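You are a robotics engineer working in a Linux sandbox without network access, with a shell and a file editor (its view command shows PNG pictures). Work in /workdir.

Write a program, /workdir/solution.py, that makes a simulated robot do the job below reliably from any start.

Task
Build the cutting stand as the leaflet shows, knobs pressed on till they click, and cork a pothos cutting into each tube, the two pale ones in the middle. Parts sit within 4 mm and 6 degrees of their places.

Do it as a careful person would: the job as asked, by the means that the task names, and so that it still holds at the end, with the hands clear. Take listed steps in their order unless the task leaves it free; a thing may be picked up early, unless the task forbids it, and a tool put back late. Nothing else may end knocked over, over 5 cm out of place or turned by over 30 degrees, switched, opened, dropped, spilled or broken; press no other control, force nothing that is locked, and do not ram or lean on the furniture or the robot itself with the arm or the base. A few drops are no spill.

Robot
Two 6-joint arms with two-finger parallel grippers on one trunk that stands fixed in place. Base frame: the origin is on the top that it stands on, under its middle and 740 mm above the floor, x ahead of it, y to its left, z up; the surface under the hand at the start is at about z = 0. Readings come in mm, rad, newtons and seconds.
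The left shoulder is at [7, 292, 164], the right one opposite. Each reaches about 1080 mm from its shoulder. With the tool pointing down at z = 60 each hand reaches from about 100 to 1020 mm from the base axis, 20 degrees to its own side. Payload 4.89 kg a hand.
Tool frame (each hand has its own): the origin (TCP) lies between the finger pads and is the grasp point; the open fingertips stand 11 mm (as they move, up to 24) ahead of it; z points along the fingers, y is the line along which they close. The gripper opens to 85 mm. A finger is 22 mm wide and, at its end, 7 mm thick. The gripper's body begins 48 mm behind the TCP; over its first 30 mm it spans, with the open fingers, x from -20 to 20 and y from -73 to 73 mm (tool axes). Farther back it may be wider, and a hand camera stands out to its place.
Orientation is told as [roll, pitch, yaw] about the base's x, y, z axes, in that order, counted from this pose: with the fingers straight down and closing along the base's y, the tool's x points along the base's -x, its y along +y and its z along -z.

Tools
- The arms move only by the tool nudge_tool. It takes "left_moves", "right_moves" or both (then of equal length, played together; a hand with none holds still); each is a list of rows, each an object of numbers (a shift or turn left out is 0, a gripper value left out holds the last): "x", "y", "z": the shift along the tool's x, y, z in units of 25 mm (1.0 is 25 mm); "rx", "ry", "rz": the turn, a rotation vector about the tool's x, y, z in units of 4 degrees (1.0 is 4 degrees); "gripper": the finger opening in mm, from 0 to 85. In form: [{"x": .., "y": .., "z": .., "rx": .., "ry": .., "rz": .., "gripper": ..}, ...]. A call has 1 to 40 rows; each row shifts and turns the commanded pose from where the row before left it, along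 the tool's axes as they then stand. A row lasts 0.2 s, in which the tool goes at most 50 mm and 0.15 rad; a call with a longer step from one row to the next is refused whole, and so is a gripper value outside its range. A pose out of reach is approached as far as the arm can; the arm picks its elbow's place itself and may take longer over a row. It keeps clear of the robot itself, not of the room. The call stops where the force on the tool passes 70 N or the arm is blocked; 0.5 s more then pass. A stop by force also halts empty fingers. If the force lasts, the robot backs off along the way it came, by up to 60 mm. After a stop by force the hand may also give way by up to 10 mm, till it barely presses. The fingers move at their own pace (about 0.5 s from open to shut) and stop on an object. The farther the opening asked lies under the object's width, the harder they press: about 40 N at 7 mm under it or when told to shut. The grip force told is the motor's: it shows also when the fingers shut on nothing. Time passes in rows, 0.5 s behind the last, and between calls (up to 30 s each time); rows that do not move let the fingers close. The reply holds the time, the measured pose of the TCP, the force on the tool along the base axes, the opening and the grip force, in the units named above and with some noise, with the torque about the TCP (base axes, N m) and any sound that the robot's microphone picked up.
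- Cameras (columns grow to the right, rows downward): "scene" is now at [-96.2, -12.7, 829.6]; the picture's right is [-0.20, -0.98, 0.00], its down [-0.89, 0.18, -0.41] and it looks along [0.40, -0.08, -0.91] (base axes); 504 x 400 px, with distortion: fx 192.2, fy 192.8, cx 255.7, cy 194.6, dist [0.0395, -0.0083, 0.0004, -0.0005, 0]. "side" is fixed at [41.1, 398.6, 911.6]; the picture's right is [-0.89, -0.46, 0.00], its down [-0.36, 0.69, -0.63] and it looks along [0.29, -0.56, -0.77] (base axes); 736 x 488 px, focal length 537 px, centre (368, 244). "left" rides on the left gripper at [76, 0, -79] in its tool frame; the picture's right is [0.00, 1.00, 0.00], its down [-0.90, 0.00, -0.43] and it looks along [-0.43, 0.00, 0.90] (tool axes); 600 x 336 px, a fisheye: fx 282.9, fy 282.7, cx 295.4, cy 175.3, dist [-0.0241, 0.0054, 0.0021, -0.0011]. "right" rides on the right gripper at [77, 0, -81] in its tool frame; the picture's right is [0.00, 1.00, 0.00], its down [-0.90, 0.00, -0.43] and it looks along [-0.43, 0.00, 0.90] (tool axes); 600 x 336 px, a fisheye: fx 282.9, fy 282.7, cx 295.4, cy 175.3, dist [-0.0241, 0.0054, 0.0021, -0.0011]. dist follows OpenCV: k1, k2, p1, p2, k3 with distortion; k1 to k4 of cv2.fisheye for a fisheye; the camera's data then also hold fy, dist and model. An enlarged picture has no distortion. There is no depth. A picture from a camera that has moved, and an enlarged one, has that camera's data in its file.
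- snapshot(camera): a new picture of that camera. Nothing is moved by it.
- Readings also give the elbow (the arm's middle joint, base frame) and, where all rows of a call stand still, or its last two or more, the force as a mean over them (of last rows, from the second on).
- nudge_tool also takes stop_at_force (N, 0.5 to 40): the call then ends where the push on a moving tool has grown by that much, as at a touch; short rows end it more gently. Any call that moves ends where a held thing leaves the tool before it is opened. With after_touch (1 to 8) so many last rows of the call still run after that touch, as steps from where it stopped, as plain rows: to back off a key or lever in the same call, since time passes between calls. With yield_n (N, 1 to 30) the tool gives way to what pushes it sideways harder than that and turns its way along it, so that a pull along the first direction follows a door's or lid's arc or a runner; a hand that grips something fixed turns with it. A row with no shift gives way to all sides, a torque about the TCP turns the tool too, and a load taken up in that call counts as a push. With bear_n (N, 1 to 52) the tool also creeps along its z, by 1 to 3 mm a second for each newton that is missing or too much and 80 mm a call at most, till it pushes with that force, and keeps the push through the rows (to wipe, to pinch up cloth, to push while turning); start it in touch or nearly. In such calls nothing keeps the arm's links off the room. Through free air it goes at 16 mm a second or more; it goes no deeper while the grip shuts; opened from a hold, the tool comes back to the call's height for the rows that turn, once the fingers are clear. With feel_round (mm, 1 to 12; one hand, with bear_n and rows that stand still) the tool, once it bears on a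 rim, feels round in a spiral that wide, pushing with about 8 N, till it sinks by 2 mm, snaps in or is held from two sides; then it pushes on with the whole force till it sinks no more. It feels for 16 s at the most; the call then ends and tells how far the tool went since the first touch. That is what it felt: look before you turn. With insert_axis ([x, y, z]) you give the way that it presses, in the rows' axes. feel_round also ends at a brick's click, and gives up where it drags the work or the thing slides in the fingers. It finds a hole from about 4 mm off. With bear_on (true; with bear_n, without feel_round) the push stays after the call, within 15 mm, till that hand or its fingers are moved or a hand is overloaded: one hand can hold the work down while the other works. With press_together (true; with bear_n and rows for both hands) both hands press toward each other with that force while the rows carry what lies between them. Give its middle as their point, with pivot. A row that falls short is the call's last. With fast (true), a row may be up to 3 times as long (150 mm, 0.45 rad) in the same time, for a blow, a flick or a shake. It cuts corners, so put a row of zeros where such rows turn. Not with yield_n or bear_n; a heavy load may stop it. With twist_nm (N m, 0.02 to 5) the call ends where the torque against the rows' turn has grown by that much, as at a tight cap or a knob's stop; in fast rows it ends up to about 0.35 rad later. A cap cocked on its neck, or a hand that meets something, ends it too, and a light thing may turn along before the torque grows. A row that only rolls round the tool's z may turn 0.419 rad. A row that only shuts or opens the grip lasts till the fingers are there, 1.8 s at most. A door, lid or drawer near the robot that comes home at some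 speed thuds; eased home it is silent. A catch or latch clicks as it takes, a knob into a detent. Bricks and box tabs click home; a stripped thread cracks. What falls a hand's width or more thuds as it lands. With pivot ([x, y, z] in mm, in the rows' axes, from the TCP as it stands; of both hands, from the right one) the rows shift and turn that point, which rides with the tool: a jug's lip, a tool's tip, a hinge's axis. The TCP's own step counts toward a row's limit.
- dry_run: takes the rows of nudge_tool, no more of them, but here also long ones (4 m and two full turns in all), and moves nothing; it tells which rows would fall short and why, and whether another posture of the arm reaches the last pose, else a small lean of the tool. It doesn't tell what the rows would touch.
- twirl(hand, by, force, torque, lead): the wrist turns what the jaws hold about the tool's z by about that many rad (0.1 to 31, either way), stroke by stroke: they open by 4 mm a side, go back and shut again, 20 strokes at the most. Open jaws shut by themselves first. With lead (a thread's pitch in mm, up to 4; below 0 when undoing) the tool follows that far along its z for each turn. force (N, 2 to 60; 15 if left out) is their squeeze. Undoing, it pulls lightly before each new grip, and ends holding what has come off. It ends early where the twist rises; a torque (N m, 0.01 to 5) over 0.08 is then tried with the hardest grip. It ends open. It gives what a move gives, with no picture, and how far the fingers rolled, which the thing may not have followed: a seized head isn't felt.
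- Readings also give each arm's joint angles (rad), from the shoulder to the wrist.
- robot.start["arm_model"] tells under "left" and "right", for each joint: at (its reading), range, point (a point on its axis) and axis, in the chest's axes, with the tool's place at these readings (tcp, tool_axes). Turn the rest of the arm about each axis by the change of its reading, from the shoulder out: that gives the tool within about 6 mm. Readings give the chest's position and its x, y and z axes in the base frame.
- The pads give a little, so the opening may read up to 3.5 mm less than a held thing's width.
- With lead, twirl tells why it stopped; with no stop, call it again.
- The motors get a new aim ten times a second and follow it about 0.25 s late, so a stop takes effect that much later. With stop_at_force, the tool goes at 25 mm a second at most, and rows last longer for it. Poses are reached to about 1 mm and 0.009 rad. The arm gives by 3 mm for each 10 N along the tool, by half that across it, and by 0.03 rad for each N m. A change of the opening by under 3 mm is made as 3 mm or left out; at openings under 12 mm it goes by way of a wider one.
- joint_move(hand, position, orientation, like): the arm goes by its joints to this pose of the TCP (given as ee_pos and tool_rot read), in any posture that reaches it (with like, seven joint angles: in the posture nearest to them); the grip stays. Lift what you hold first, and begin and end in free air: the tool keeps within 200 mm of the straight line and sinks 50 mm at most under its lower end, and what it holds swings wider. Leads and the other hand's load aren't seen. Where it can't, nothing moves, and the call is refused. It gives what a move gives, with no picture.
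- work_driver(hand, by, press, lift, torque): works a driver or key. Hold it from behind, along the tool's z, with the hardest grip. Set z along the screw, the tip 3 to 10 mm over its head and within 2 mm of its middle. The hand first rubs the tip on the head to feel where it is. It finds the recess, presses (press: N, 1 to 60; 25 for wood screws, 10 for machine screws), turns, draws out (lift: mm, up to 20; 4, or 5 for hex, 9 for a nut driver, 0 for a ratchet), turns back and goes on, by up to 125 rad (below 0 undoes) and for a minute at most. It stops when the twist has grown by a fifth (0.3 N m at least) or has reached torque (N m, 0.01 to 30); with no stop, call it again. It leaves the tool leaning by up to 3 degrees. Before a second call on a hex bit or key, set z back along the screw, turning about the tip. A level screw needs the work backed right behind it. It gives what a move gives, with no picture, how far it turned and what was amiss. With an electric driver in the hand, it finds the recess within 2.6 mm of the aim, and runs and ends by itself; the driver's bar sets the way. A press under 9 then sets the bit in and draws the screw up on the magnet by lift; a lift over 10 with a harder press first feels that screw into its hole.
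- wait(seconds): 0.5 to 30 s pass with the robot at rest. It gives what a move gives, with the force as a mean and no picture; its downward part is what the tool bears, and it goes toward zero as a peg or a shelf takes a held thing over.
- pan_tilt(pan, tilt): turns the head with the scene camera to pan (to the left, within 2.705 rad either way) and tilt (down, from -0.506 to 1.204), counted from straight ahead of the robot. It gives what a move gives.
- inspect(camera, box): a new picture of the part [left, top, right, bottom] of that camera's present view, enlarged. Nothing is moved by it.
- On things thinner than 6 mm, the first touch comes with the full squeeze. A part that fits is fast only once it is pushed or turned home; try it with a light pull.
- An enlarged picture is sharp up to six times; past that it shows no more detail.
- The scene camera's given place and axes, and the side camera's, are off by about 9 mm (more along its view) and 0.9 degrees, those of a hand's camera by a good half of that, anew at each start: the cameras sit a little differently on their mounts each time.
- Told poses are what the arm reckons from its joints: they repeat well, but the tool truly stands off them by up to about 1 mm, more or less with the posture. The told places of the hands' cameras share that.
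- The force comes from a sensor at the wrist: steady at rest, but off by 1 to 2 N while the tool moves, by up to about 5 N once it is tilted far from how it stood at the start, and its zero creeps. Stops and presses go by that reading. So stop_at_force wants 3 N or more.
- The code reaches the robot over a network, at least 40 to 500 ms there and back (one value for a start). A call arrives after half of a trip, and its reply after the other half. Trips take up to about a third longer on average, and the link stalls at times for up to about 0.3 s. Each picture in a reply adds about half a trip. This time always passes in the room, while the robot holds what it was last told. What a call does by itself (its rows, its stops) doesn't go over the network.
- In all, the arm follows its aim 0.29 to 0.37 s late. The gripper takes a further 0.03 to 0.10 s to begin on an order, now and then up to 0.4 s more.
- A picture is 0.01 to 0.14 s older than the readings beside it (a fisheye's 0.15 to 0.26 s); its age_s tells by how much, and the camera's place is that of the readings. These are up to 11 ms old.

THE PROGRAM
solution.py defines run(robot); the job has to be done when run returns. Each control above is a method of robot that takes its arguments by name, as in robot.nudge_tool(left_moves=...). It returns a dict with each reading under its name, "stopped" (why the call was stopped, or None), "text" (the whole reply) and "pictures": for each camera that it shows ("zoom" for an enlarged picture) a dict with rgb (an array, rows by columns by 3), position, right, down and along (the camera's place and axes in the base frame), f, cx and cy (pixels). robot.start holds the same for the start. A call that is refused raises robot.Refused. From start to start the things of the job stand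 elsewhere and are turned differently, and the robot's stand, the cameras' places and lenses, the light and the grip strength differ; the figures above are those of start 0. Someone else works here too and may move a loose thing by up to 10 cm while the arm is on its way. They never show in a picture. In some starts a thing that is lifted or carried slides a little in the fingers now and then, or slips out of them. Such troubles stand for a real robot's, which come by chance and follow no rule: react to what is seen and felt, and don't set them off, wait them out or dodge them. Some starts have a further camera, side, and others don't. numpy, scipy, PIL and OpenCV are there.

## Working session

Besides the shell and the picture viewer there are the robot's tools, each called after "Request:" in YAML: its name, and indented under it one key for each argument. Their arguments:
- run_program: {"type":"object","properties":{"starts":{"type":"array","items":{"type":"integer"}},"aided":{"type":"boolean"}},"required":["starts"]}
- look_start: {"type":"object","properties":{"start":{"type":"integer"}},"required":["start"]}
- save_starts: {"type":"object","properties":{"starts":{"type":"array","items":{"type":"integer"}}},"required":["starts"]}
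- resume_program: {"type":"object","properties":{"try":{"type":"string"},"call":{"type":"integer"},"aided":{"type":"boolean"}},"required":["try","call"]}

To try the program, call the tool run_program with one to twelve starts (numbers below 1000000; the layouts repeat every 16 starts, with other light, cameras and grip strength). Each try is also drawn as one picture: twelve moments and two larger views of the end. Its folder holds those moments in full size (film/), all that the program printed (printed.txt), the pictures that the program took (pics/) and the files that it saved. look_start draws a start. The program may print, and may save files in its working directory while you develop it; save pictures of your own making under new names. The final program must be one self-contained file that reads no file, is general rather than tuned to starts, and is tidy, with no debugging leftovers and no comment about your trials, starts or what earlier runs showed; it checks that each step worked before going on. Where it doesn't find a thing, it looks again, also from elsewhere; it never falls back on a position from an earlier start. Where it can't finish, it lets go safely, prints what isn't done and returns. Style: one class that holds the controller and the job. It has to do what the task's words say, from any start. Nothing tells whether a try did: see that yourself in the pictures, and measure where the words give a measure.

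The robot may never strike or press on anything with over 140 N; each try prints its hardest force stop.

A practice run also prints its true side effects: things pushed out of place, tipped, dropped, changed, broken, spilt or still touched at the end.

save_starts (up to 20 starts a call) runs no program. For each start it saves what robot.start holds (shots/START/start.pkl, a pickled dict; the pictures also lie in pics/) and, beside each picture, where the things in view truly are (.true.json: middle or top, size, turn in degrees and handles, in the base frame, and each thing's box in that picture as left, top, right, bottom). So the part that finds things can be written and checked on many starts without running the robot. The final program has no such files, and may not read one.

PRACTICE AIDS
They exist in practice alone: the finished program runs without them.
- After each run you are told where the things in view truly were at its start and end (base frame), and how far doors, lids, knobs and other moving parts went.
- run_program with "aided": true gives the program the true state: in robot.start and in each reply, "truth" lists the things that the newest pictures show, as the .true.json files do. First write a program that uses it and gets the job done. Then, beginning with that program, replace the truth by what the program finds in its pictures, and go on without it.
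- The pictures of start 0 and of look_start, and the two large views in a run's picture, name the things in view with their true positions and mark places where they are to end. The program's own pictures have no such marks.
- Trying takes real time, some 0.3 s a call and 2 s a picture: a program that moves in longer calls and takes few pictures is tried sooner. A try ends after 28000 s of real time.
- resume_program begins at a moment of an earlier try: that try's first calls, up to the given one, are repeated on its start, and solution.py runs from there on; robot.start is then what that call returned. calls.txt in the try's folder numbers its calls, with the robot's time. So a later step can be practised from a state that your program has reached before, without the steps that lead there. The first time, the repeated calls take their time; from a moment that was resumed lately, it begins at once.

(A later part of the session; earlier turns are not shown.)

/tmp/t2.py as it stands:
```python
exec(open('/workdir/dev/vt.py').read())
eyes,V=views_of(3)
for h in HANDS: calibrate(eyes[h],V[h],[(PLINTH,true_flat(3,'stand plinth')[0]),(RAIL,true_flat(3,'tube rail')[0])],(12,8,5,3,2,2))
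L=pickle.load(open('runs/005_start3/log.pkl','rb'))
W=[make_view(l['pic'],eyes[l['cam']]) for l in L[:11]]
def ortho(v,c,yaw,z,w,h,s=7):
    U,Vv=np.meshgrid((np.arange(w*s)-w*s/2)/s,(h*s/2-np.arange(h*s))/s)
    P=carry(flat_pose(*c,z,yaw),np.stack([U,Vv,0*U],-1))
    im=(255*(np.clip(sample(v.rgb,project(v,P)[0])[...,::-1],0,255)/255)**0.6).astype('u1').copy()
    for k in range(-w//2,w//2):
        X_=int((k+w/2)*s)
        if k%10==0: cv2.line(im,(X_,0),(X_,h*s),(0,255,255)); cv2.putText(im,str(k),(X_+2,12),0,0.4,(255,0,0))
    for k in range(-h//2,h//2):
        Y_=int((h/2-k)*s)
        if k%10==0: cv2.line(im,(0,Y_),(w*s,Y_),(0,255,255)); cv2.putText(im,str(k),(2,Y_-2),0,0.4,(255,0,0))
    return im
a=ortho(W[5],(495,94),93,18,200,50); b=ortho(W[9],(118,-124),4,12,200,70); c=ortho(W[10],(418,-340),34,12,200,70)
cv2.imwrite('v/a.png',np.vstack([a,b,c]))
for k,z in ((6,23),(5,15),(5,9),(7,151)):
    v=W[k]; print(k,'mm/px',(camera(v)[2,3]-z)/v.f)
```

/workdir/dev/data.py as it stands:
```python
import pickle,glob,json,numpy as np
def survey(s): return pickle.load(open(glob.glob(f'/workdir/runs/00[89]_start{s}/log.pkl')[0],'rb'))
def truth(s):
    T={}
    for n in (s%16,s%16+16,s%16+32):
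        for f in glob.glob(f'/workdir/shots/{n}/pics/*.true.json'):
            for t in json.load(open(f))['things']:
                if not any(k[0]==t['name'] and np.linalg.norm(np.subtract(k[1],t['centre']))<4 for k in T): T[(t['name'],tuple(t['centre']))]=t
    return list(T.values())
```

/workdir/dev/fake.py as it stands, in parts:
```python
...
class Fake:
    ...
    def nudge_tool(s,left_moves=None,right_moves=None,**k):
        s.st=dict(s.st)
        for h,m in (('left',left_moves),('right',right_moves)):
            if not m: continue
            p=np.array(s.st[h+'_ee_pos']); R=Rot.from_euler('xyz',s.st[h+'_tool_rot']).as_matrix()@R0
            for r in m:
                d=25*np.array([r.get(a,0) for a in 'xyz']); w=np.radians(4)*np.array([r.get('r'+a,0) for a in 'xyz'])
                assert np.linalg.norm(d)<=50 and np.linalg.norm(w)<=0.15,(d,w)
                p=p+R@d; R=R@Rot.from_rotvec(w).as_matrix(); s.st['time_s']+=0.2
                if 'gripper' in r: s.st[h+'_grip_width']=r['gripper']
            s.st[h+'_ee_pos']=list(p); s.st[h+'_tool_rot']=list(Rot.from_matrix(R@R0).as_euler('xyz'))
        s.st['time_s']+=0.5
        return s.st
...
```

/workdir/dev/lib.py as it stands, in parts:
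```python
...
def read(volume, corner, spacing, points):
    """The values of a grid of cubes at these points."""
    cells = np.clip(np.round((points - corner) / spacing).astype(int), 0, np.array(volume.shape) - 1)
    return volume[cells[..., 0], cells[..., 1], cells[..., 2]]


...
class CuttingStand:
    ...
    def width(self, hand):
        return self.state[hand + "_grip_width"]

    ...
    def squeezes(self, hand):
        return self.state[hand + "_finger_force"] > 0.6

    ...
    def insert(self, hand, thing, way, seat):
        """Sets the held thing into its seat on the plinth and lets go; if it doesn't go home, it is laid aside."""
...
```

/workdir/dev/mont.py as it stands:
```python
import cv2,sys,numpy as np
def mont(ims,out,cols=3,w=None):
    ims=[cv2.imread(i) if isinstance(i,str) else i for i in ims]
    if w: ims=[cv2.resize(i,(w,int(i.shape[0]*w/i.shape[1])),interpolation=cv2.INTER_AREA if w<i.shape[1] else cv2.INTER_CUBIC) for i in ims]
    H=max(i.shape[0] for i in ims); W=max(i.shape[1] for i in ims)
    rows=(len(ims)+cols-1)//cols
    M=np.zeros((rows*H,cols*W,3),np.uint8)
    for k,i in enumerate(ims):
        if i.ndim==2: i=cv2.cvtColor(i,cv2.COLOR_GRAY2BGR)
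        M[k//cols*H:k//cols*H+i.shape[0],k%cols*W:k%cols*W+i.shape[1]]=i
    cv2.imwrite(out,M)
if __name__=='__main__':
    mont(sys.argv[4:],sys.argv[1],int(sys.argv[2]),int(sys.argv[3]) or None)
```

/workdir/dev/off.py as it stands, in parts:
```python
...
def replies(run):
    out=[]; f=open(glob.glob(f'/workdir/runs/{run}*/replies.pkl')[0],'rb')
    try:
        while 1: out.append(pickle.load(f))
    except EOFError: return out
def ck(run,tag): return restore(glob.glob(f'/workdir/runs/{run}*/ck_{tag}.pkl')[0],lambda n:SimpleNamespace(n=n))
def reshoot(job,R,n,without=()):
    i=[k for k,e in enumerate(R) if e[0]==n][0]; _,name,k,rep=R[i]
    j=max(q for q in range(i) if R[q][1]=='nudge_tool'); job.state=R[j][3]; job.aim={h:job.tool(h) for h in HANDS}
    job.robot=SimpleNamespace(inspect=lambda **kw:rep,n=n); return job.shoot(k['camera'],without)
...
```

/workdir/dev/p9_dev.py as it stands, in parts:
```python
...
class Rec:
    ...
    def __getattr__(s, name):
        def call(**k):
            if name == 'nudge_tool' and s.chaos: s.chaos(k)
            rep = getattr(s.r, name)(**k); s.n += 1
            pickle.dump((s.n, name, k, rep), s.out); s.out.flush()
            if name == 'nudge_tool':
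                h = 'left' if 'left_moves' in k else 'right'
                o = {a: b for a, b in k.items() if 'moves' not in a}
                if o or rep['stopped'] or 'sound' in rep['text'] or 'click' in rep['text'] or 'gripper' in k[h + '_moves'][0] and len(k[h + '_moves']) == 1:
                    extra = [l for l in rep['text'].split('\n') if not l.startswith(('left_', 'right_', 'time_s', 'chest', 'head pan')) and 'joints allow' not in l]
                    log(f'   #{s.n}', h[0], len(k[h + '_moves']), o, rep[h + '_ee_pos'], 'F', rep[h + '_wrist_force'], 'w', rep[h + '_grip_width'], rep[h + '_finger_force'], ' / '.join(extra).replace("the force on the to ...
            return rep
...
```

```bash
cd /workdir; sed -n '/STEP 10/,/set down cutting 12/p' runs/031_start0/log.txt | cut -c1-200; sed -n '/reach cutting 14 left w 27 49 tilt 78/,/left to go 26.4/p' runs/031_start0/log.txt | cut -c1-200; cat dev/pics.py dev/hist.py
```

```text
STEP 10
  examine cutting 12 (351.9 -460.4 15.8|z 0.99 0.04 0.15|yaw -177.6) 0.93 [0.9 0.2]
  reach cutting 12 right w 27 49 tilt 68 (363.5 -456.1 31.9|z -0.23 -0.25 -0.94|yaw 176.4) score 3.26 [ 0.  0. 60.]
  in place 1.0
   #331 r 10 {'stop_at_force': 5} [362.6, -455.3, 32.7] F [-1.1, -0.3, 1.5] w 49.2 0.0 
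   #332 r 1 {} [362.6, -455.2, 32.6] F [-1.0, -0.4, 1.3] w 33.3 0.1 
   #333 r 1 {} [362.6, -455.2, 32.6] F [-1.2, -0.4, 1.4] w 30.3 0.1 
   #334 r 1 {} [362.6, -455.2, 32.6] F [-1.1, -0.5, 1.3] w 27.3 0.0 
   #335 r 1 {} [362.6, -455.2, 32.4] F [-1.3, -0.6, 1.5] w 24.3 3.8 stopped in row 1 (right hand): the held thing left the tool; the commanded pose is now the measured one
  HOLD0 cutting 12 337 [0.3639, -0.0975, -0.9263, 6.368, -0.2588, -0.9659, 0.0, -0.0, -0.8948, 0.2397, -0.3767, 19.3781]
  HOLD cutting 12 340 [0.3639, -0.0975, -0.9263, 6.368, -0.2588, -0.9659, 0.0, -0.0, -0.8948, 0.2397, -0.3767, 19.3781]
  track rail 7 0.46 [-0.23 -0.04  0.37]
  see hold 3 0.57 [-3.   0.1  2.6  0.2  5.  -2. ] [(0.49, 0), (0.47, 3), (0.51, 3), (0.31, 14), (0.57, 5), (0.18, 39), (0.22, 38)]
   #346 r 2 {'stop_at_force': 8} [317.2, -10.1, 256.3] F [-2.6, -1.3, 0.9] w 23.7 1.4 
   #347 r 19 {'stop_at_force': 4} [316.4, -10.6, 171.7] F [-2.7, -0.4, 0.4] w 24.0 3.5 stopped in row 19 (right hand): FORCE
  left to go 7.1
  follow plinth 2 (335.9 -37.3 0.0|z 0.00 0.00 1.00|yaw 90.9) 0.68 [1.1 0.2]
  HOLD cutting 12 356 [0.2742, -0.1102, -0.9553, 3.3454, -0.2673, -0.963, 0.0344, 0.1182, -0.9238, 0.2459, -0.2935, 21.9821]
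  track rail 7 0.58 [ 0.33 -0.1  -0.76]
  see hold 3 0.01 [ 0. -0.  0. -0. -0. -0.] [(0.01, 0), (0.03, 12), (0.03, 12), (0.02, 24), (0.02, 25), (0.03, 38), (0.0, 39)]
   #362 r 2 {'stop_at_force': 8} [354.8, -14.2, 257.5] F [-5.8, 1.5, 1.2] w 23.7 1.6 
   #363 r 19 {'stop_at_force': 4} [355.4, -13.7, 190.6] F [-4.2, 0.4, 0.7] w 23.7 1.8 stopped in row 16 (right hand): FORCE
  left to go 26.0
  follow plinth 2 (336.2 -37.4 0.0|z 0.00 0.00 1.00|yaw 90.8) 0.72 [0.1 0.7]
  HOLD cutting 12 372 [0.2742, -0.1102, -0.9553, 3.3454, -0.2673, -0.963, 0.0344, 0.1182, -0.9238, 0.2459, -0.2935, 21.9821]
  track rail 7 0.47 [ 0.24 -0.08 -0.61]
  see hold 3 0.0 [-5.7  4.4 -3.1 -0.1 -0.1  0.3] [(0.0, 0), (0.0, 14), (0.0, 12), (0.0, 27), (0.02, 24), (0.02, 38), (0.06, 39)]
   #378 r 2 {'stop_at_force': 8} [346.4, -21.7, 258.1] F [-5.5, 0.9, 1.1] w 23.7 1.4 
   #379 r 19 {'stop_at_force': 4} [346.7, -21.2, 185.8] F [-5.4, 0.9, 0.4] w 23.7 1.7 stopped in row 17 (right hand): FORCE
  left to go 21.2
  follow plinth 2 (335.9 -37.3 0.0|z 0.00 0.00 1.00|yaw 90.8) 0.78 [0.3 0. ]
   #388 r 10 {'stop_at_force': 4} [179.7, -73.5, 81.8] F [-1.4, -0.5, 1.0] w 23.7 1.4 stopped in row 3 (right hand): FORCE
   #389 r 1 {} [179.9, -73.2, 83.0] F [-0.7, -0.8, 0.6] w 49.5 0.1 
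  set down cutting 12 (180.0 -80.0 17.0|z 0.00 0.99 0.12|yaw -90.0)
  reach cutting 14 left w 27 49 tilt 78 (179.7 -148.5 27.9|z -0.00 0.09 -1.00|yaw 90.3) score 3.14 [ 0.  0. 60.]
  in place 0.98
   #428 l 10 {'stop_at_force': 5} [180.2, -148.2, 28.3] F [0.5, -0.6, 0.5] w 49.2 0.1 
   #429 l 1 {} [180.2, -148.2, 28.2] F [0.6, -0.6, 0.9] w 33.3 0.0 
   #430 l 1 {} [180.2, -148.2, 28.2] F [0.3, -0.7, 0.8] w 30.3 0.0 
   #431 l 1 {} [180.2, -148.2, 28.1] F [0.1, -0.4, 0.5] w 27.3 0.1 
   #432 l 1 {} [180.2, -148.2, 28.3] F [0.3, -0.3, 1.3] w 24.3 1.9 
  HOLD0 cutting 14 434 [0.2057, -0.0, -0.9786, 7.5541, -0.0, -1.0, 0.0, 0.0, -0.9786, 0.0, -0.2057, 15.3982]
   #436 l 20 {} [323.7, 3.3, 267.4] F [-0.4, 0.7, 1.5] w 24.0 1.6 stopped in row 20 (left hand): the held thing left the tool; the commanded pose is now the measured one
  HOLD cutting 14 438 [0.2057, -0.0, -0.9786, 7.5541, -0.0, -1.0, 0.0, 0.0, -0.9786, 0.0, -0.2057, 15.3982]
  track rail 7 0.4 [-0.03 -0.04  0.01]
  see hold 3 0.32 [ 1.2  0.1 -0.7 -0.3 -1.8  0.4] [(0.31, 0), (0.32, 2), (0.19, 3), (0.27, 5), (0.05, 24), (0.05, 38), (0.06, 38)]
   #444 l 2 {'stop_at_force': 8} [324.9, 2.0, 259.3] F [-0.3, 0.8, 1.3] w 24.0 2.2 
   #445 l 19 {'stop_at_force': 4} [324.5, 1.0, 186.8] F [-0.8, 0.9, 2.4] w 24.0 1.9 stopped in row 17 (left hand): FORCE
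  left to go 19.9
  follow plinth 2 (336.5 -37.9 0.0|z 0.00 0.00 1.00|yaw 90.7) 0.76 [0.8 0.1]
  HOLD cutting 14 454 [0.2362, 0.0062, -0.9717, 8.7161, -0.0036, -1.0, -0.0072, 0.1124, -0.9717, 0.0052, -0.2361, 14.7003]
  track rail 7 0.5 [-0.1   0.05 -0.12]
  see hold 3 0.23 [-0.6  1.3  1.2  0.2  6.1 -1.3] [(0.14, 3), (0.0, 5), (0.23, 6), (0.0, 13), (0.19, 11), (0.03, 37), (0.0, 38)]
  HOLD cutting 14 461 [0.1309, -0.0156, -0.9913, 8.103, -0.0034, -0.9999, 0.0152, 1.4114, -0.9914, 0.0013, -0.131, 15.8925]
  track rail 7 0.31 [-0.06 -0.02 -0.15]
  see hold 3 0.26 [-5.4 -0.9 -3.9 -0.  -4.4  0.7] [(0.08, 1), (0.26, 4), (0.14, 3), (0.26, 6), (0.08, 24), (0.04, 39), (0.13, 38)]
  HOLD cutting 14 468 [0.2068, -0.0032, -0.9784, 2.6825, -0.0018, -1.0, 0.0029, 0.5211, -0.9784, 0.0012, -0.2068, 12.0147]
  track rail 7 0.5 [-0.03 -0.   -0.04]
  see hold 3 0.25 [-1.   0.5  4.2  0.1  4.9 -0.8] [(0.22, 1), (0.17, 3), (0.25, 5), (0.21, 14), (0.09, 24), (0.04, 38), (0.08, 38)]
   #474 l 2 {'stop_at_force': 8} [320.2, -2.1, 251.8] F [-0.8, 0.5, 2.1] w 24.0 1.5 
   #475 l 19 {'stop_at_force': 4} [319.8, -2.2, 185.0] F [-0.9, 0.6, 2.9] w 24.0 1.8 stopped in row 16 (left hand): FORCE
  left to go 26.4
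exec(open('/workdir/dev/off.py').read())
R=replies(sys.argv[1]); s=[]
for a in sys.argv[2:]:
    lo,hi=(a.split('-')*2)[:2] if '-' in a else (a,a); s+=shots(R,int(lo),int(hi))
print(s); s=s[:12]
grid([pic(R,n,400 if len(s)>6 else 500) for n in s],4 if len(s)>6 else 3)
# usage: hist.py RUN word  -> changes of true poses of things whose name has the word
import sys,glob,pickle,numpy as np
f=open(glob.glob(f'/workdir/runs/{sys.argv[1]}*/replies.pkl')[0],'rb'); seen=[]
lo=int(sys.argv[3]) if len(sys.argv)>3 else 0; hi=int(sys.argv[4]) if len(sys.argv)>4 else 1e9
try:
    while 1:
        n,name,k,r=pickle.load(f)
        for t in r.get('truth',[]):
            if sys.argv[2] in t['name']:
                v=np.array([*t['centre'],t['tilt']])
                if not any(a==t['name'] and np.abs(b-v).max()<2.5 for a,b in seen):
                    seen.append((t['name'],v))
                    if lo<=n<=hi: print(n,t['name'],[int(x) for x in t['centre']],'yaw',int(t['yaw']),'tilt',t['tilt'])
except EOFError: pass
```

```bash
cd /workdir; python3 dev/pics.py 031_start0 337-345 356-361; python3 dev/hist.py 031_start0 cutting 0 600 | head -70
```

```text
[337, 340, 342, 344, 356, 358, 360]
1 dark pothos cutting [194, -364, 94] yaw -144 tilt 1
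1 pale pothos cutting [351, -456, 20] yaw 104 tilt 81
1 pale pothos cutting [446, -486, 12] yaw -24 tilt 83
1 dark pothos cutting [457, -282, 25] yaw -18 tilt 87
1 cutting stand leaflet [634, -115, 133] yaw -92 tilt 0
10 cutting holder [346, -322, 51] yaw -88 tilt 0
71 dark pothos cutting [447, -278, 25] yaw -7 tilt 87
84 dark pothos cutting [440, -275, 21] yaw -1 tilt 82
86 dark pothos cutting [443, -277, 20] yaw -8 tilt 79
90 dark pothos cutting [431, -270, 17] yaw -3 tilt 81
338 pale pothos cutting [351, -459, 79] yaw 109 tilt 82
339 pale pothos cutting [332, -5, 256] yaw -175 tilt 1
346 pale pothos cutting [329, -6, 244] yaw -176 tilt 5
347 pale pothos cutting [328, -6, 159] yaw -176 tilt 6
348 pale pothos cutting [329, -6, 255] yaw -176 tilt 6
349 pale pothos cutting [262, -304, 574] yaw 11 tilt 132
355 pale pothos cutting [351, -14, 260] yaw -50 tilt 60
362 pale pothos cutting [352, -14, 250] yaw -50 tilt 60
363 pale pothos cutting [352, -13, 194] yaw -85 tilt 83
364 pale pothos cutting [352, -12, 271] yaw -85 tilt 83
365 pale pothos cutting [275, -306, 576] yaw 7 tilt 156
371 pale pothos cutting [343, -19, 270] yaw -112 tilt 83
378 pale pothos cutting [343, -19, 261] yaw -112 tilt 83
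379 pale pothos cutting [344, -18, 194] yaw -143 tilt 89
380 pale pothos cutting [343, -18, 275] yaw -143 tilt 89
381 pale pothos cutting [278, -306, 576] yaw 7 tilt 162
387 pale pothos cutting [179, -66, 89] yaw 99 tilt 171
388 pale pothos cutting [179, -67, 92] yaw 100 tilt 171
389 pale pothos cutting [167, -70, 87] yaw 99 tilt 167
390 pale pothos cutting [166, -61, 85] yaw 101 tilt 170
391 pale pothos cutting [93, -19, 49] yaw 83 tilt 120
394 pale pothos cutting [85, -8, 34] yaw 68 tilt 106
398 pale pothos cutting [84, -4, 34] yaw 68 tilt 106
403 pale pothos cutting [84, 0, 33] yaw 67 tilt 106
414 pale pothos cutting [446, -487, 72] yaw -24 tilt 83
415 pale pothos cutting [84, 4, 32] yaw 65 tilt 105
415 pale pothos cutting [185, -139, 61] yaw -1 tilt 83
416 pale pothos cutting [185, -140, 14] yaw -1 tilt 83
419 pale pothos cutting [77, 12, 12] yaw 48 tilt 84
435 pale pothos cutting [186, -139, 72] yaw -2 tilt 83
436 pale pothos cutting [339, 1, 259] yaw 49 tilt 1
444 pale pothos cutting [340, 0, 250] yaw 49 tilt 3
445 pale pothos cutting [340, -1, 186] yaw 50 tilt 5
446 pale pothos cutting [340, -1, 269] yaw 50 tilt 5
447 pale pothos cutting [297, 402, 564] yaw 117 tilt 81
453 pale pothos cutting [336, -12, 269] yaw -70 tilt 5
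460 pale pothos cutting [338, -2, 270] yaw 50 tilt 1
467 pale pothos cutting [340, -1, 263] yaw 65 tilt 3
474 pale pothos cutting [336, -1, 253] yaw 65 tilt 1
475 pale pothos cutting [336, -1, 186] yaw 65 tilt 1
476 pale pothos cutting [336, 0, 261] yaw 65 tilt 1
483 pale pothos cutting [157, 100, 63] yaw 43 tilt 83
484 pale pothos cutting [157, 100, 17] yaw 43 tilt 83
485 pale pothos cutting [157, 102, 11] yaw 43 tilt 84
502 pale pothos cutting [155, 101, 72] yaw 42 tilt 83
503 pale pothos cutting [335, -10, 258] yaw -102 tilt 1
510 pale pothos cutting [336, -9, 248] yaw -102 tilt 3
511 pale pothos cutting [335, -10, 186] yaw -100 tilt 6
512 pale pothos cutting [334, -10, 266] yaw -100 tilt 1
513 pale pothos cutting [293, 403, 561] yaw 114 tilt 65
527 pale pothos cutting [333, -13, 259] yaw -85 tilt 4
535 pale pothos cutting [333, -12, 249] yaw -86 tilt 3
536 pale pothos cutting [333, -12, 185] yaw -86 tilt 3
538 pale pothos cutting [297, 402, 563] yaw 114 tilt 65
552 pale pothos cutting [341, 1, 170] yaw 79 tilt 3
560 pale pothos cutting [153, 101, 59] yaw 46 tilt 86
561 pale pothos cutting [154, 101, 12] yaw 46 tilt 83
588 pale pothos cutting [335, -10, 248] yaw -102 tilt 0
589 pale pothos cutting [335, -10, 161] yaw -102 tilt 0
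590 pale pothos cutting [334, -10, 154] yaw -102 tilt 0
```

View /workdir/v/a.png

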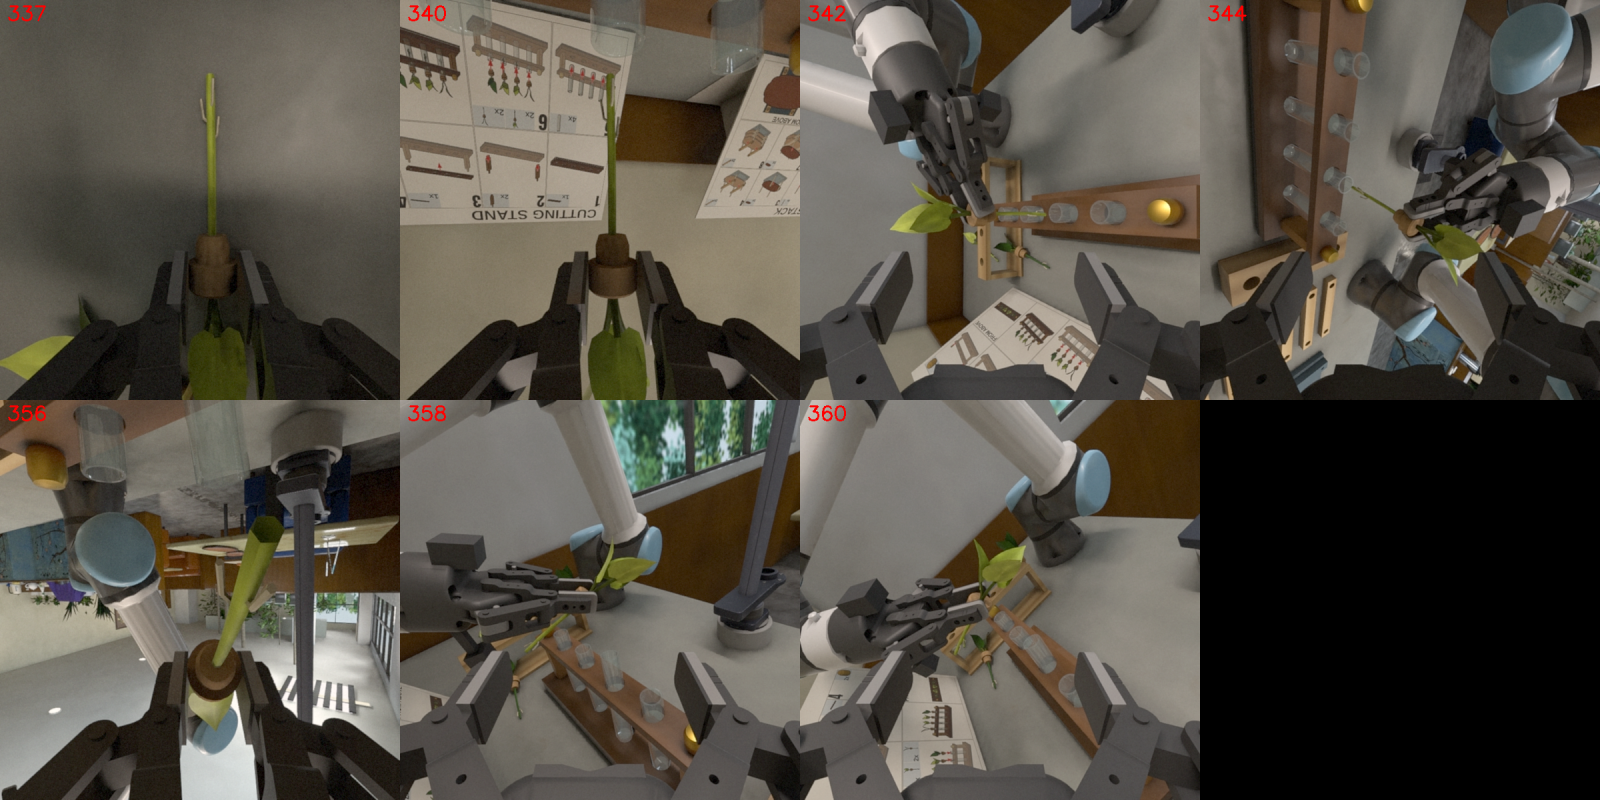

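```bash
cd /workdir; python3 dev/pics.py 031_start0 434-443 468-473 501-509
```

```text
[434, 438, 440, 442, 468, 470, 472, 501, 504, 506, 508]
```

View /workdir/v/a.png

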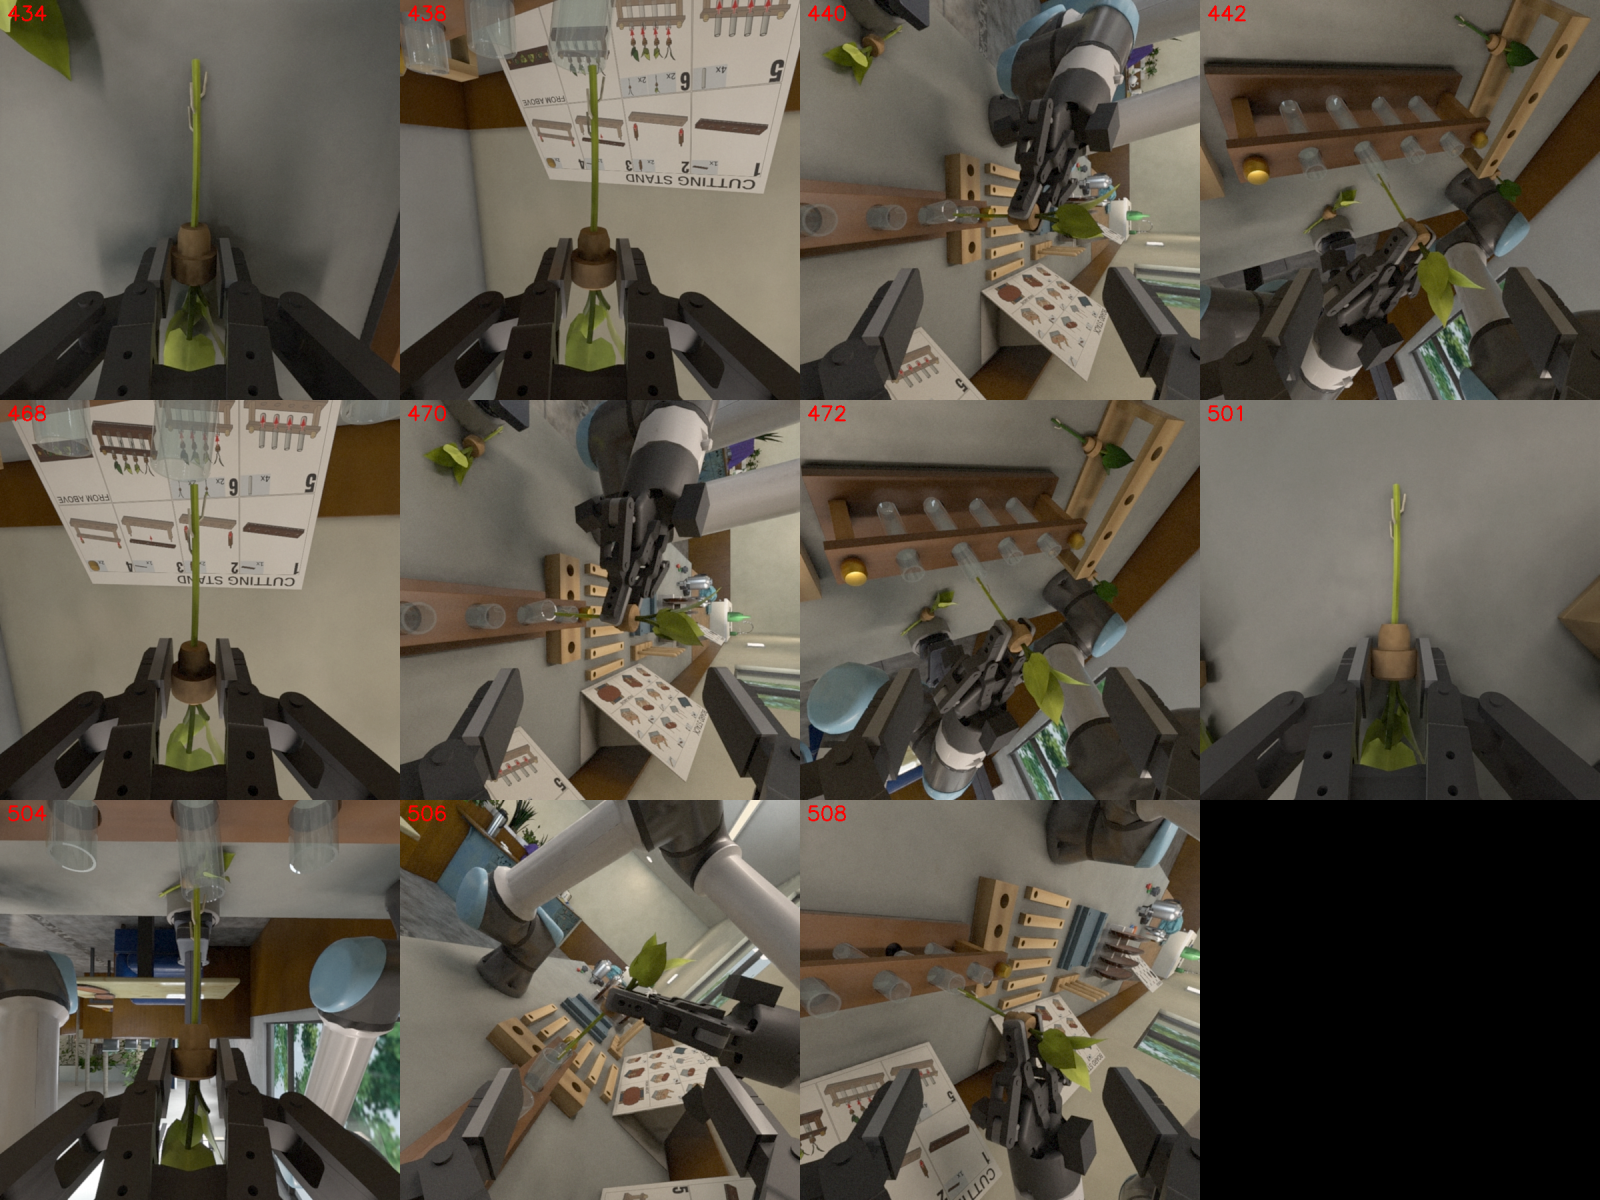

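```bash
cd /workdir; python3 dev/hist.py 031_start0 "glass tube" 316 640; python3 - <<'E'
exec(open('/workdir/dev/off.py').read())
R=replies('031_start0')
for n,name,k,r in R:
    if 345<=n<=356 and name=='nudge_tool':
        h='left' if 'left_moves' in k else 'right'
        print(n,h,len(k[h+'_moves']),r[h+'_ee_pos'],r[h+'_wrist_force'],r[h+'_finger_force'],r[h+'_grip_width'],[ (t['name'][:5],t['centre'],t['tilt']) for t in r.get('truth',[]) if 'tube' in t['name'] and 'rail' not in t['name'] and abs(t['centre'][1]+4)<20])
E
```

```text
348 glass tube [336, -4, 178] yaw 60 tilt 1
349 glass tube [338, -2, 100] yaw 59 tilt 9
537 glass tube [334, -5, 173] yaw 65 tilt 3
345 left 17 [296.5, 396.2, 577.3] [0.6, -0.6, 0.5] 0.0 85.2 [('glass', [336.0, -3.0, 83.0], 0)]
346 right 2 [317.2, -10.1, 256.3] [-2.6, -1.3, 0.9] 1.4 23.7 [('glass', [336.0, -3.0, 83.0], 0)]
347 right 19 [316.4, -10.6, 171.7] [-2.7, -0.4, 0.4] 3.5 24.0 [('glass', [335.0, -4.0, 83.0], 1)]
348 right 12 [317.2, -10.4, 267.4] [-2.6, -0.6, -0.2] 3.6 24.0 [('glass', [336.0, -4.0, 178.0], 1)]
349 right 19 [268.0, -306.0, 578.6] [-1.5, -0.6, 0.7] 2.0 23.7 [('glass', [338.0, -2.0, 100.0], 9)]
350 left 17 [427.0, 54.6, 164.6] [-0.3, 0.3, 0.9] 0.1 85.2 [('glass', [338.0, -2.0, 100.0], 9)]
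352 left 14 [222.9, -60.8, 175.8] [0.4, -0.5, 0.7] 0.1 85.2 [('glass', [338.0, -2.0, 100.0], 9)]
354 left 20 [297.2, 395.4, 578.2] [0.6, -0.4, 0.2] 0.1 85.2 [('glass', [338.0, -2.0, 100.0], 9)]
355 right 26 [354.0, -13.8, 267.4] [-5.3, 0.5, 1.3] 1.7 23.7 [('glass', [338.0, -2.0, 100.0], 9)]
```

```bash
cd /workdir; python3 dev/hist.py 031_start1 "cutting" | head -20; python3 - <<'E'
exec(open('/workdir/dev/off.py').read())
R=replies('031_start1')
job=ck('031_start1','stock')
for n,name,k,r in R:
    if 58<=n<=61 and name=='nudge_tool':
        h='left' if 'left_moves' in k else 'right'
        print(n,h,len(k[h+'_moves']),r[h+'_ee_pos'],r[h+'_tool_rot'],r[h+'_joint angles'],r[h+'_elbow'],r['stopped'])
        if n==59: print(r['text'][-600:])
print(job.arms['right'], job.rest)
print([ (np.round(b[0][:3,3]),b[1]) for b in job.blocks['walls']])
E
cat dev/data.py dev/fake.py
```

```text
1 dark pothos cutting [303, -261, 15] yaw 82 tilt 82
1 pale pothos cutting [224, -372, 19] yaw 24 tilt 85
1 pale pothos cutting [456, -321, 101] yaw -172 tilt 0
1 dark pothos cutting [568, -301, 14] yaw -131 tilt 83
1 cutting stand leaflet [630, -38, 133] yaw -90 tilt 0
13 cutting holder [354, -320, 51] yaw -90 tilt 0
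59 pale pothos cutting [224, -377, 19] yaw 22 tilt 85
59 pale pothos cutting [463, -322, 101] yaw -171 tilt 0
59 cutting holder [361, -323, 51] yaw -89 tilt 0
100 dark pothos cutting [567, -301, 75] yaw -131 tilt 84
101 dark pothos cutting [544, -407, 63] yaw 142 tilt 84
102 dark pothos cutting [544, -407, 15] yaw 142 tilt 84
59 right 18 [307.1, -378.4, 132.5] [0.715, -0.351, 0.825] [-0.742, -0.222, 0.0, 2.347, 1.381, 1.306, -1.803] [-3.8, -352.0, 578.8] stopped in row 18 (right hand): the arm was blocked (upper arm on something outside); the commanded pose is now the measured one
rip_width: 85.1
right_finger_force: 0.1
right_joint angles: [-0.742, -0.222, 0.0, 2.347, 1.381, 1.306, -1.803]
right_elbow: [-3.8, -352.0, 578.8]
right joints allow a turn about the tool's z of: [4.712, -1.222]
the right upper arm leant on something, up to 82 N
chest position: [0.0, -0.1, 164.2]
chest axes: [[1.0, 0.0, 0.0002], [0.0, 1.0, -0.0003], [-0.0002, 0.0003, 1.0]]
head pan, tilt: [-0.269, 1.082]
hardest press of base, trunk or arm so far: 77 N
stops so far: 1
stopped in row 18 (right hand): the arm was blocked (upper arm on something outside); the commanded pose is now the measured one
60 right 28 [255.9, -137.1, 110.0] [0.708, -0.347, -2.315] [0.997, 0.112, 0.0, 2.176, 1.817, 2.211, -2.943] [80.2, -376.0, 586.0] None
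namespace(sign=1, base=array([  60. , -420.1,  164.2]), limits=array([[-2.96706,  2.96706],
       [-1.65806,  1.95477],
       [ 0.03491,  2.86234],
       [-1.15192,  4.76475],
       [-2.96706,  2.96706],
       [-3.05433,  3.05433]]), upper=np.float64(425.00072607396606), fore=np.float64(391.9817597797122), side=np.float64(133.97142000000002), wrist=np.float64(100.02650999999996), tool=np.float64(241.97302)) {'left': array([-0.5       , -0.45      ,  1.25      ,  0.8       ,  1.57079633,
        0.        ]), 'right': array([-0.1       , -0.45      ,  1.25      ,  0.8       ,  1.57079633,
        0.        ])}
[(array([1236.,    0.,    0.]), array([ 500., 3000., 3000.])), (array([    0., -1185.,     0.]), array([3000.,  500., 3000.]))]
import pickle,glob,json,numpy as np
def survey(s): return pickle.load(open(glob.glob(f'/workdir/runs/00[89]_start{s}/log.pkl')[0],'rb'))
def truth(s):
    T={}
    for n in (s%16,s%16+16,s%16+32):
        for f in glob.glob(f'/workdir/shots/{n}/pics/*.true.json'):
            for t in json.load(open(f))['things']:
                if not any(k[0]==t['name'] and np.linalg.norm(np.subtract(k[1],t['centre']))<4 for k in T): T[(t['name'],tuple(t['centre']))]=t
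    return list(T.values())
import pickle,numpy as np,copy
from scipy.spatial.transform import Rotation as Rot
R0=np.diag([-1.,1,-1])
class Fake:
    class Refused(Exception): pass
    def __init__(s,n):
        s.start=pickle.load(open(f'/workdir/shots/{n}/start.pkl','rb')); s.st=dict(s.start)
    def nudge_tool(s,left_moves=None,right_moves=None,**k):
        s.st=dict(s.st)
        for h,m in (('left',left_moves),('right',right_moves)):
            if not m: continue
            p=np.array(s.st[h+'_ee_pos']); R=Rot.from_euler('xyz',s.st[h+'_tool_rot']).as_matrix()@R0
            for r in m:
                d=25*np.array([r.get(a,0) for a in 'xyz']); w=np.radians(4)*np.array([r.get('r'+a,0) for a in 'xyz'])
                assert np.linalg.norm(d)<=50 and np.linalg.norm(w)<=0.15,(d,w)
                p=p+R@d; R=R@Rot.from_rotvec(w).as_matrix(); s.st['time_s']+=0.2
                if 'gripper' in r: s.st[h+'_grip_width']=r['gripper']
            s.st[h+'_ee_pos']=list(p); s.st[h+'_tool_rot']=list(Rot.from_matrix(R@R0).as_euler('xyz'))
        s.st['time_s']+=0.5
        return s.st
    def inspect(s,**k): return {'pictures':{'zoom':None}}
```

```bash
cd /workdir; cat dev/vt.py; cat dev/t2.py | head -30; cat dev/prep.py; python3 - <<'E'
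import sys; sys.path.insert(0,'dev')
from data import *
for t in truth(0):
    if 'holder' in t['name'] or 'pothos' in t['name']: print(t)
E
```

```text
import sys; sys.path.insert(0,'/workdir/dev')
from data import *; from mont import mont
import glob
for f in sorted(glob.glob('/workdir/dev/p[1-4]_*.py')):
    if 'tmp' not in f: exec(compile(open(f).read(),f,'exec'))
def finger_mask(pic,mount,opening):
    T=told_camera(pic)@np.linalg.inv(mount); b=np.vstack([pad_balls(opening),hand_balls(opening)[7:]])
    return np.column_stack([carry(T,b[:,:3]),b[:,3]+6])
def views_of(s):
    eyes={h:SimpleNamespace(fix=np.eye(4),cast=None) for h in HANDS}; V={h:[] for h in HANDS}
    for l in survey(s): V[l['hand']].append(make_view(l['pic'],eyes[l['hand']],[finger_mask(l['pic'],l['mount'],85)]))
    return eyes,V
def true_flat(s,name,z=0): return [flat_pose(*t['centre'][:2],z,t['yaw']) for t in truth(s) if t['name']==name]
def show(view,gamma=0.7): return (255*(np.clip(view.rgb[...,::-1],0,255)/255.)**gamma*(0.6+0.4*view.seen[...,None])).astype('u1').copy()
def dots(im,uv,col,sc=1):
    for u in np.round((uv+0.5)*sc-0.5).astype(int):
        if 0<=u[0]<im.shape[1] and 0<=u[1]<im.shape[0]: im[u[1],u[0]]=col
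def ortho_rgb(views,z,area=None):
    P=ground(area or TABLE,z); tot=0; cnt=0
    for v in views:
        uv=project(v,P)[0]; s=sample(v.seen,uv)[...,None].astype('f4'); tot=tot+s*sample(v.rgb,uv); cnt=cnt+s
    return (255*(np.clip(tot/np.maximum(cnt,1),0,255)[::-1,::-1,::-1]/255)**0.7).astype('u1')
def ortho_t(views,name,z,area=None): return (255*tint_at(views,name,ground(area or TABLE,z))[0][::-1,::-1]).astype('u1')
exec(open('/workdir/dev/prep.py').read())
import time
for s in map(int,sys.argv[1:]):
    A,d=prep(s); t0=time.time()
    for v in A: veil(v,boxes(HOLDER,d['holder'])+leaflet_blocks(d['leaflet'])+boxes(PLINTH,d['plinth']))
    m=find_cuttings(A,((0,660),(-520,150)),[d['holder']@pose((x,0,102)) for x in (-108,-36,36,108)])
    tc=[t for t in truth(s) if 'pothos' in t['name']]
    o=[]
    for sc,T in m[:7]:
        c=carry(T,(0,0,3)); e=[np.linalg.norm(c-t['centre']) for t in tc]; k=int(np.argmin(e))
        o.append(f"{sc:.2f}:{k}{tc[k]['name'][0]}{shade_of(T,A)[0]}/{e[k]:.0f}/{angle_between(T[:3,2],Z)-tc[k]['tilt']:.0f}")
    W=find_walls(A)
    print(s,*o,W[0][0][0,3]-500,W[1][0][1,3]+500,'%.0fs'%(time.time()-t0),flush=True)
    pickle.dump(m,open(f'/tmp/cut{s}.pkl','wb'))
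exec(open('/workdir/dev/vt.py').read())
def prep(s):
    import os
    eyes,V=views_of(s); A=V['left']+V['right']; f=f'/tmp/prep{s}.pkl'
    if os.path.exists(f):
        d=pickle.load(open(f,'rb'))
        for h in HANDS: eyes[h].fix=d['fix'][h]
        return A,d
    P=matches(PLINTH,A,((0,600),(-300,300)))[0][1]; R=matches(RAIL,A,((0,600),(-300,300)))[0][1]
    for h in HANDS: P,R=calibrate(eyes[h],V[h],[(PLINTH,P),(RAIL,R)])
    d=dict(plinth=P,rail=R,holder=locate(HOLDER,A)[0][1],rack=locate(RACK,A)[0][1],uprights=[T for _,T in locate(UPRIGHT,A,2)],knobs=[T for sc,T in locate(KNOB,A,2,rests=KNOB.rests[:1]) if sc>0.55],
       leaflet=matches(LEAFLET,A,((400,650),(-300,250)),turns=(-15,15))[0][1],fix={h:eyes[h].fix for h in HANDS})
    pickle.dump(d,open(f,'wb')); return A,d
def opx(p,area,sc=1): return (int(sc*((area[1][1]-p[1])/CELL)),int(sc*((area[0][1]-p[0])/CELL)))
{'name': 'dark pothos cutting', 'centre': [194.0, -364.0, 94.0], 'size': [61.0, 39.0, 189.0], 'yaw': -144.0, 'tilt': 1, 'foot_top_z': [-1.0, 190.0], 'box': [460, 187, 489, 246]}
{'name': 'pale pothos cutting', 'centre': [351.0, -456.0, 20.0], 'size': [50.0, 53.0, 179.0], 'yaw': 104.0, 'tilt': 81, 'foot_top_z': [-29.0, 69.0], 'box': [383, 168, 449, 206]}
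{'name': 'pale pothos cutting', 'centre': [446.0, -486.0, 12.0], 'size': [50.0, 53.0, 179.0], 'yaw': -24.0, 'tilt': 83, 'foot_top_z': [-30.0, 54.0], 'box': [367, 148, 415, 186]}
{'name': 'dark pothos cutting', 'centre': [457.0, -282.0, 25.0], 'size': [61.0, 39.0, 189.0], 'yaw': -18.0, 'tilt': 87, 'foot_top_z': [-1.0, 52.0], 'box': [308, 201, 374, 246]}
{'name': 'cutting holder', 'centre': [346.0, -322.0, 51.0], 'size': [70.0, 300.0, 102.0], 'yaw': -88.0, 'tilt': 0, 'foot_top_z': [0.0, 102.0], 'box': [326, 175, 465, 268]}
```

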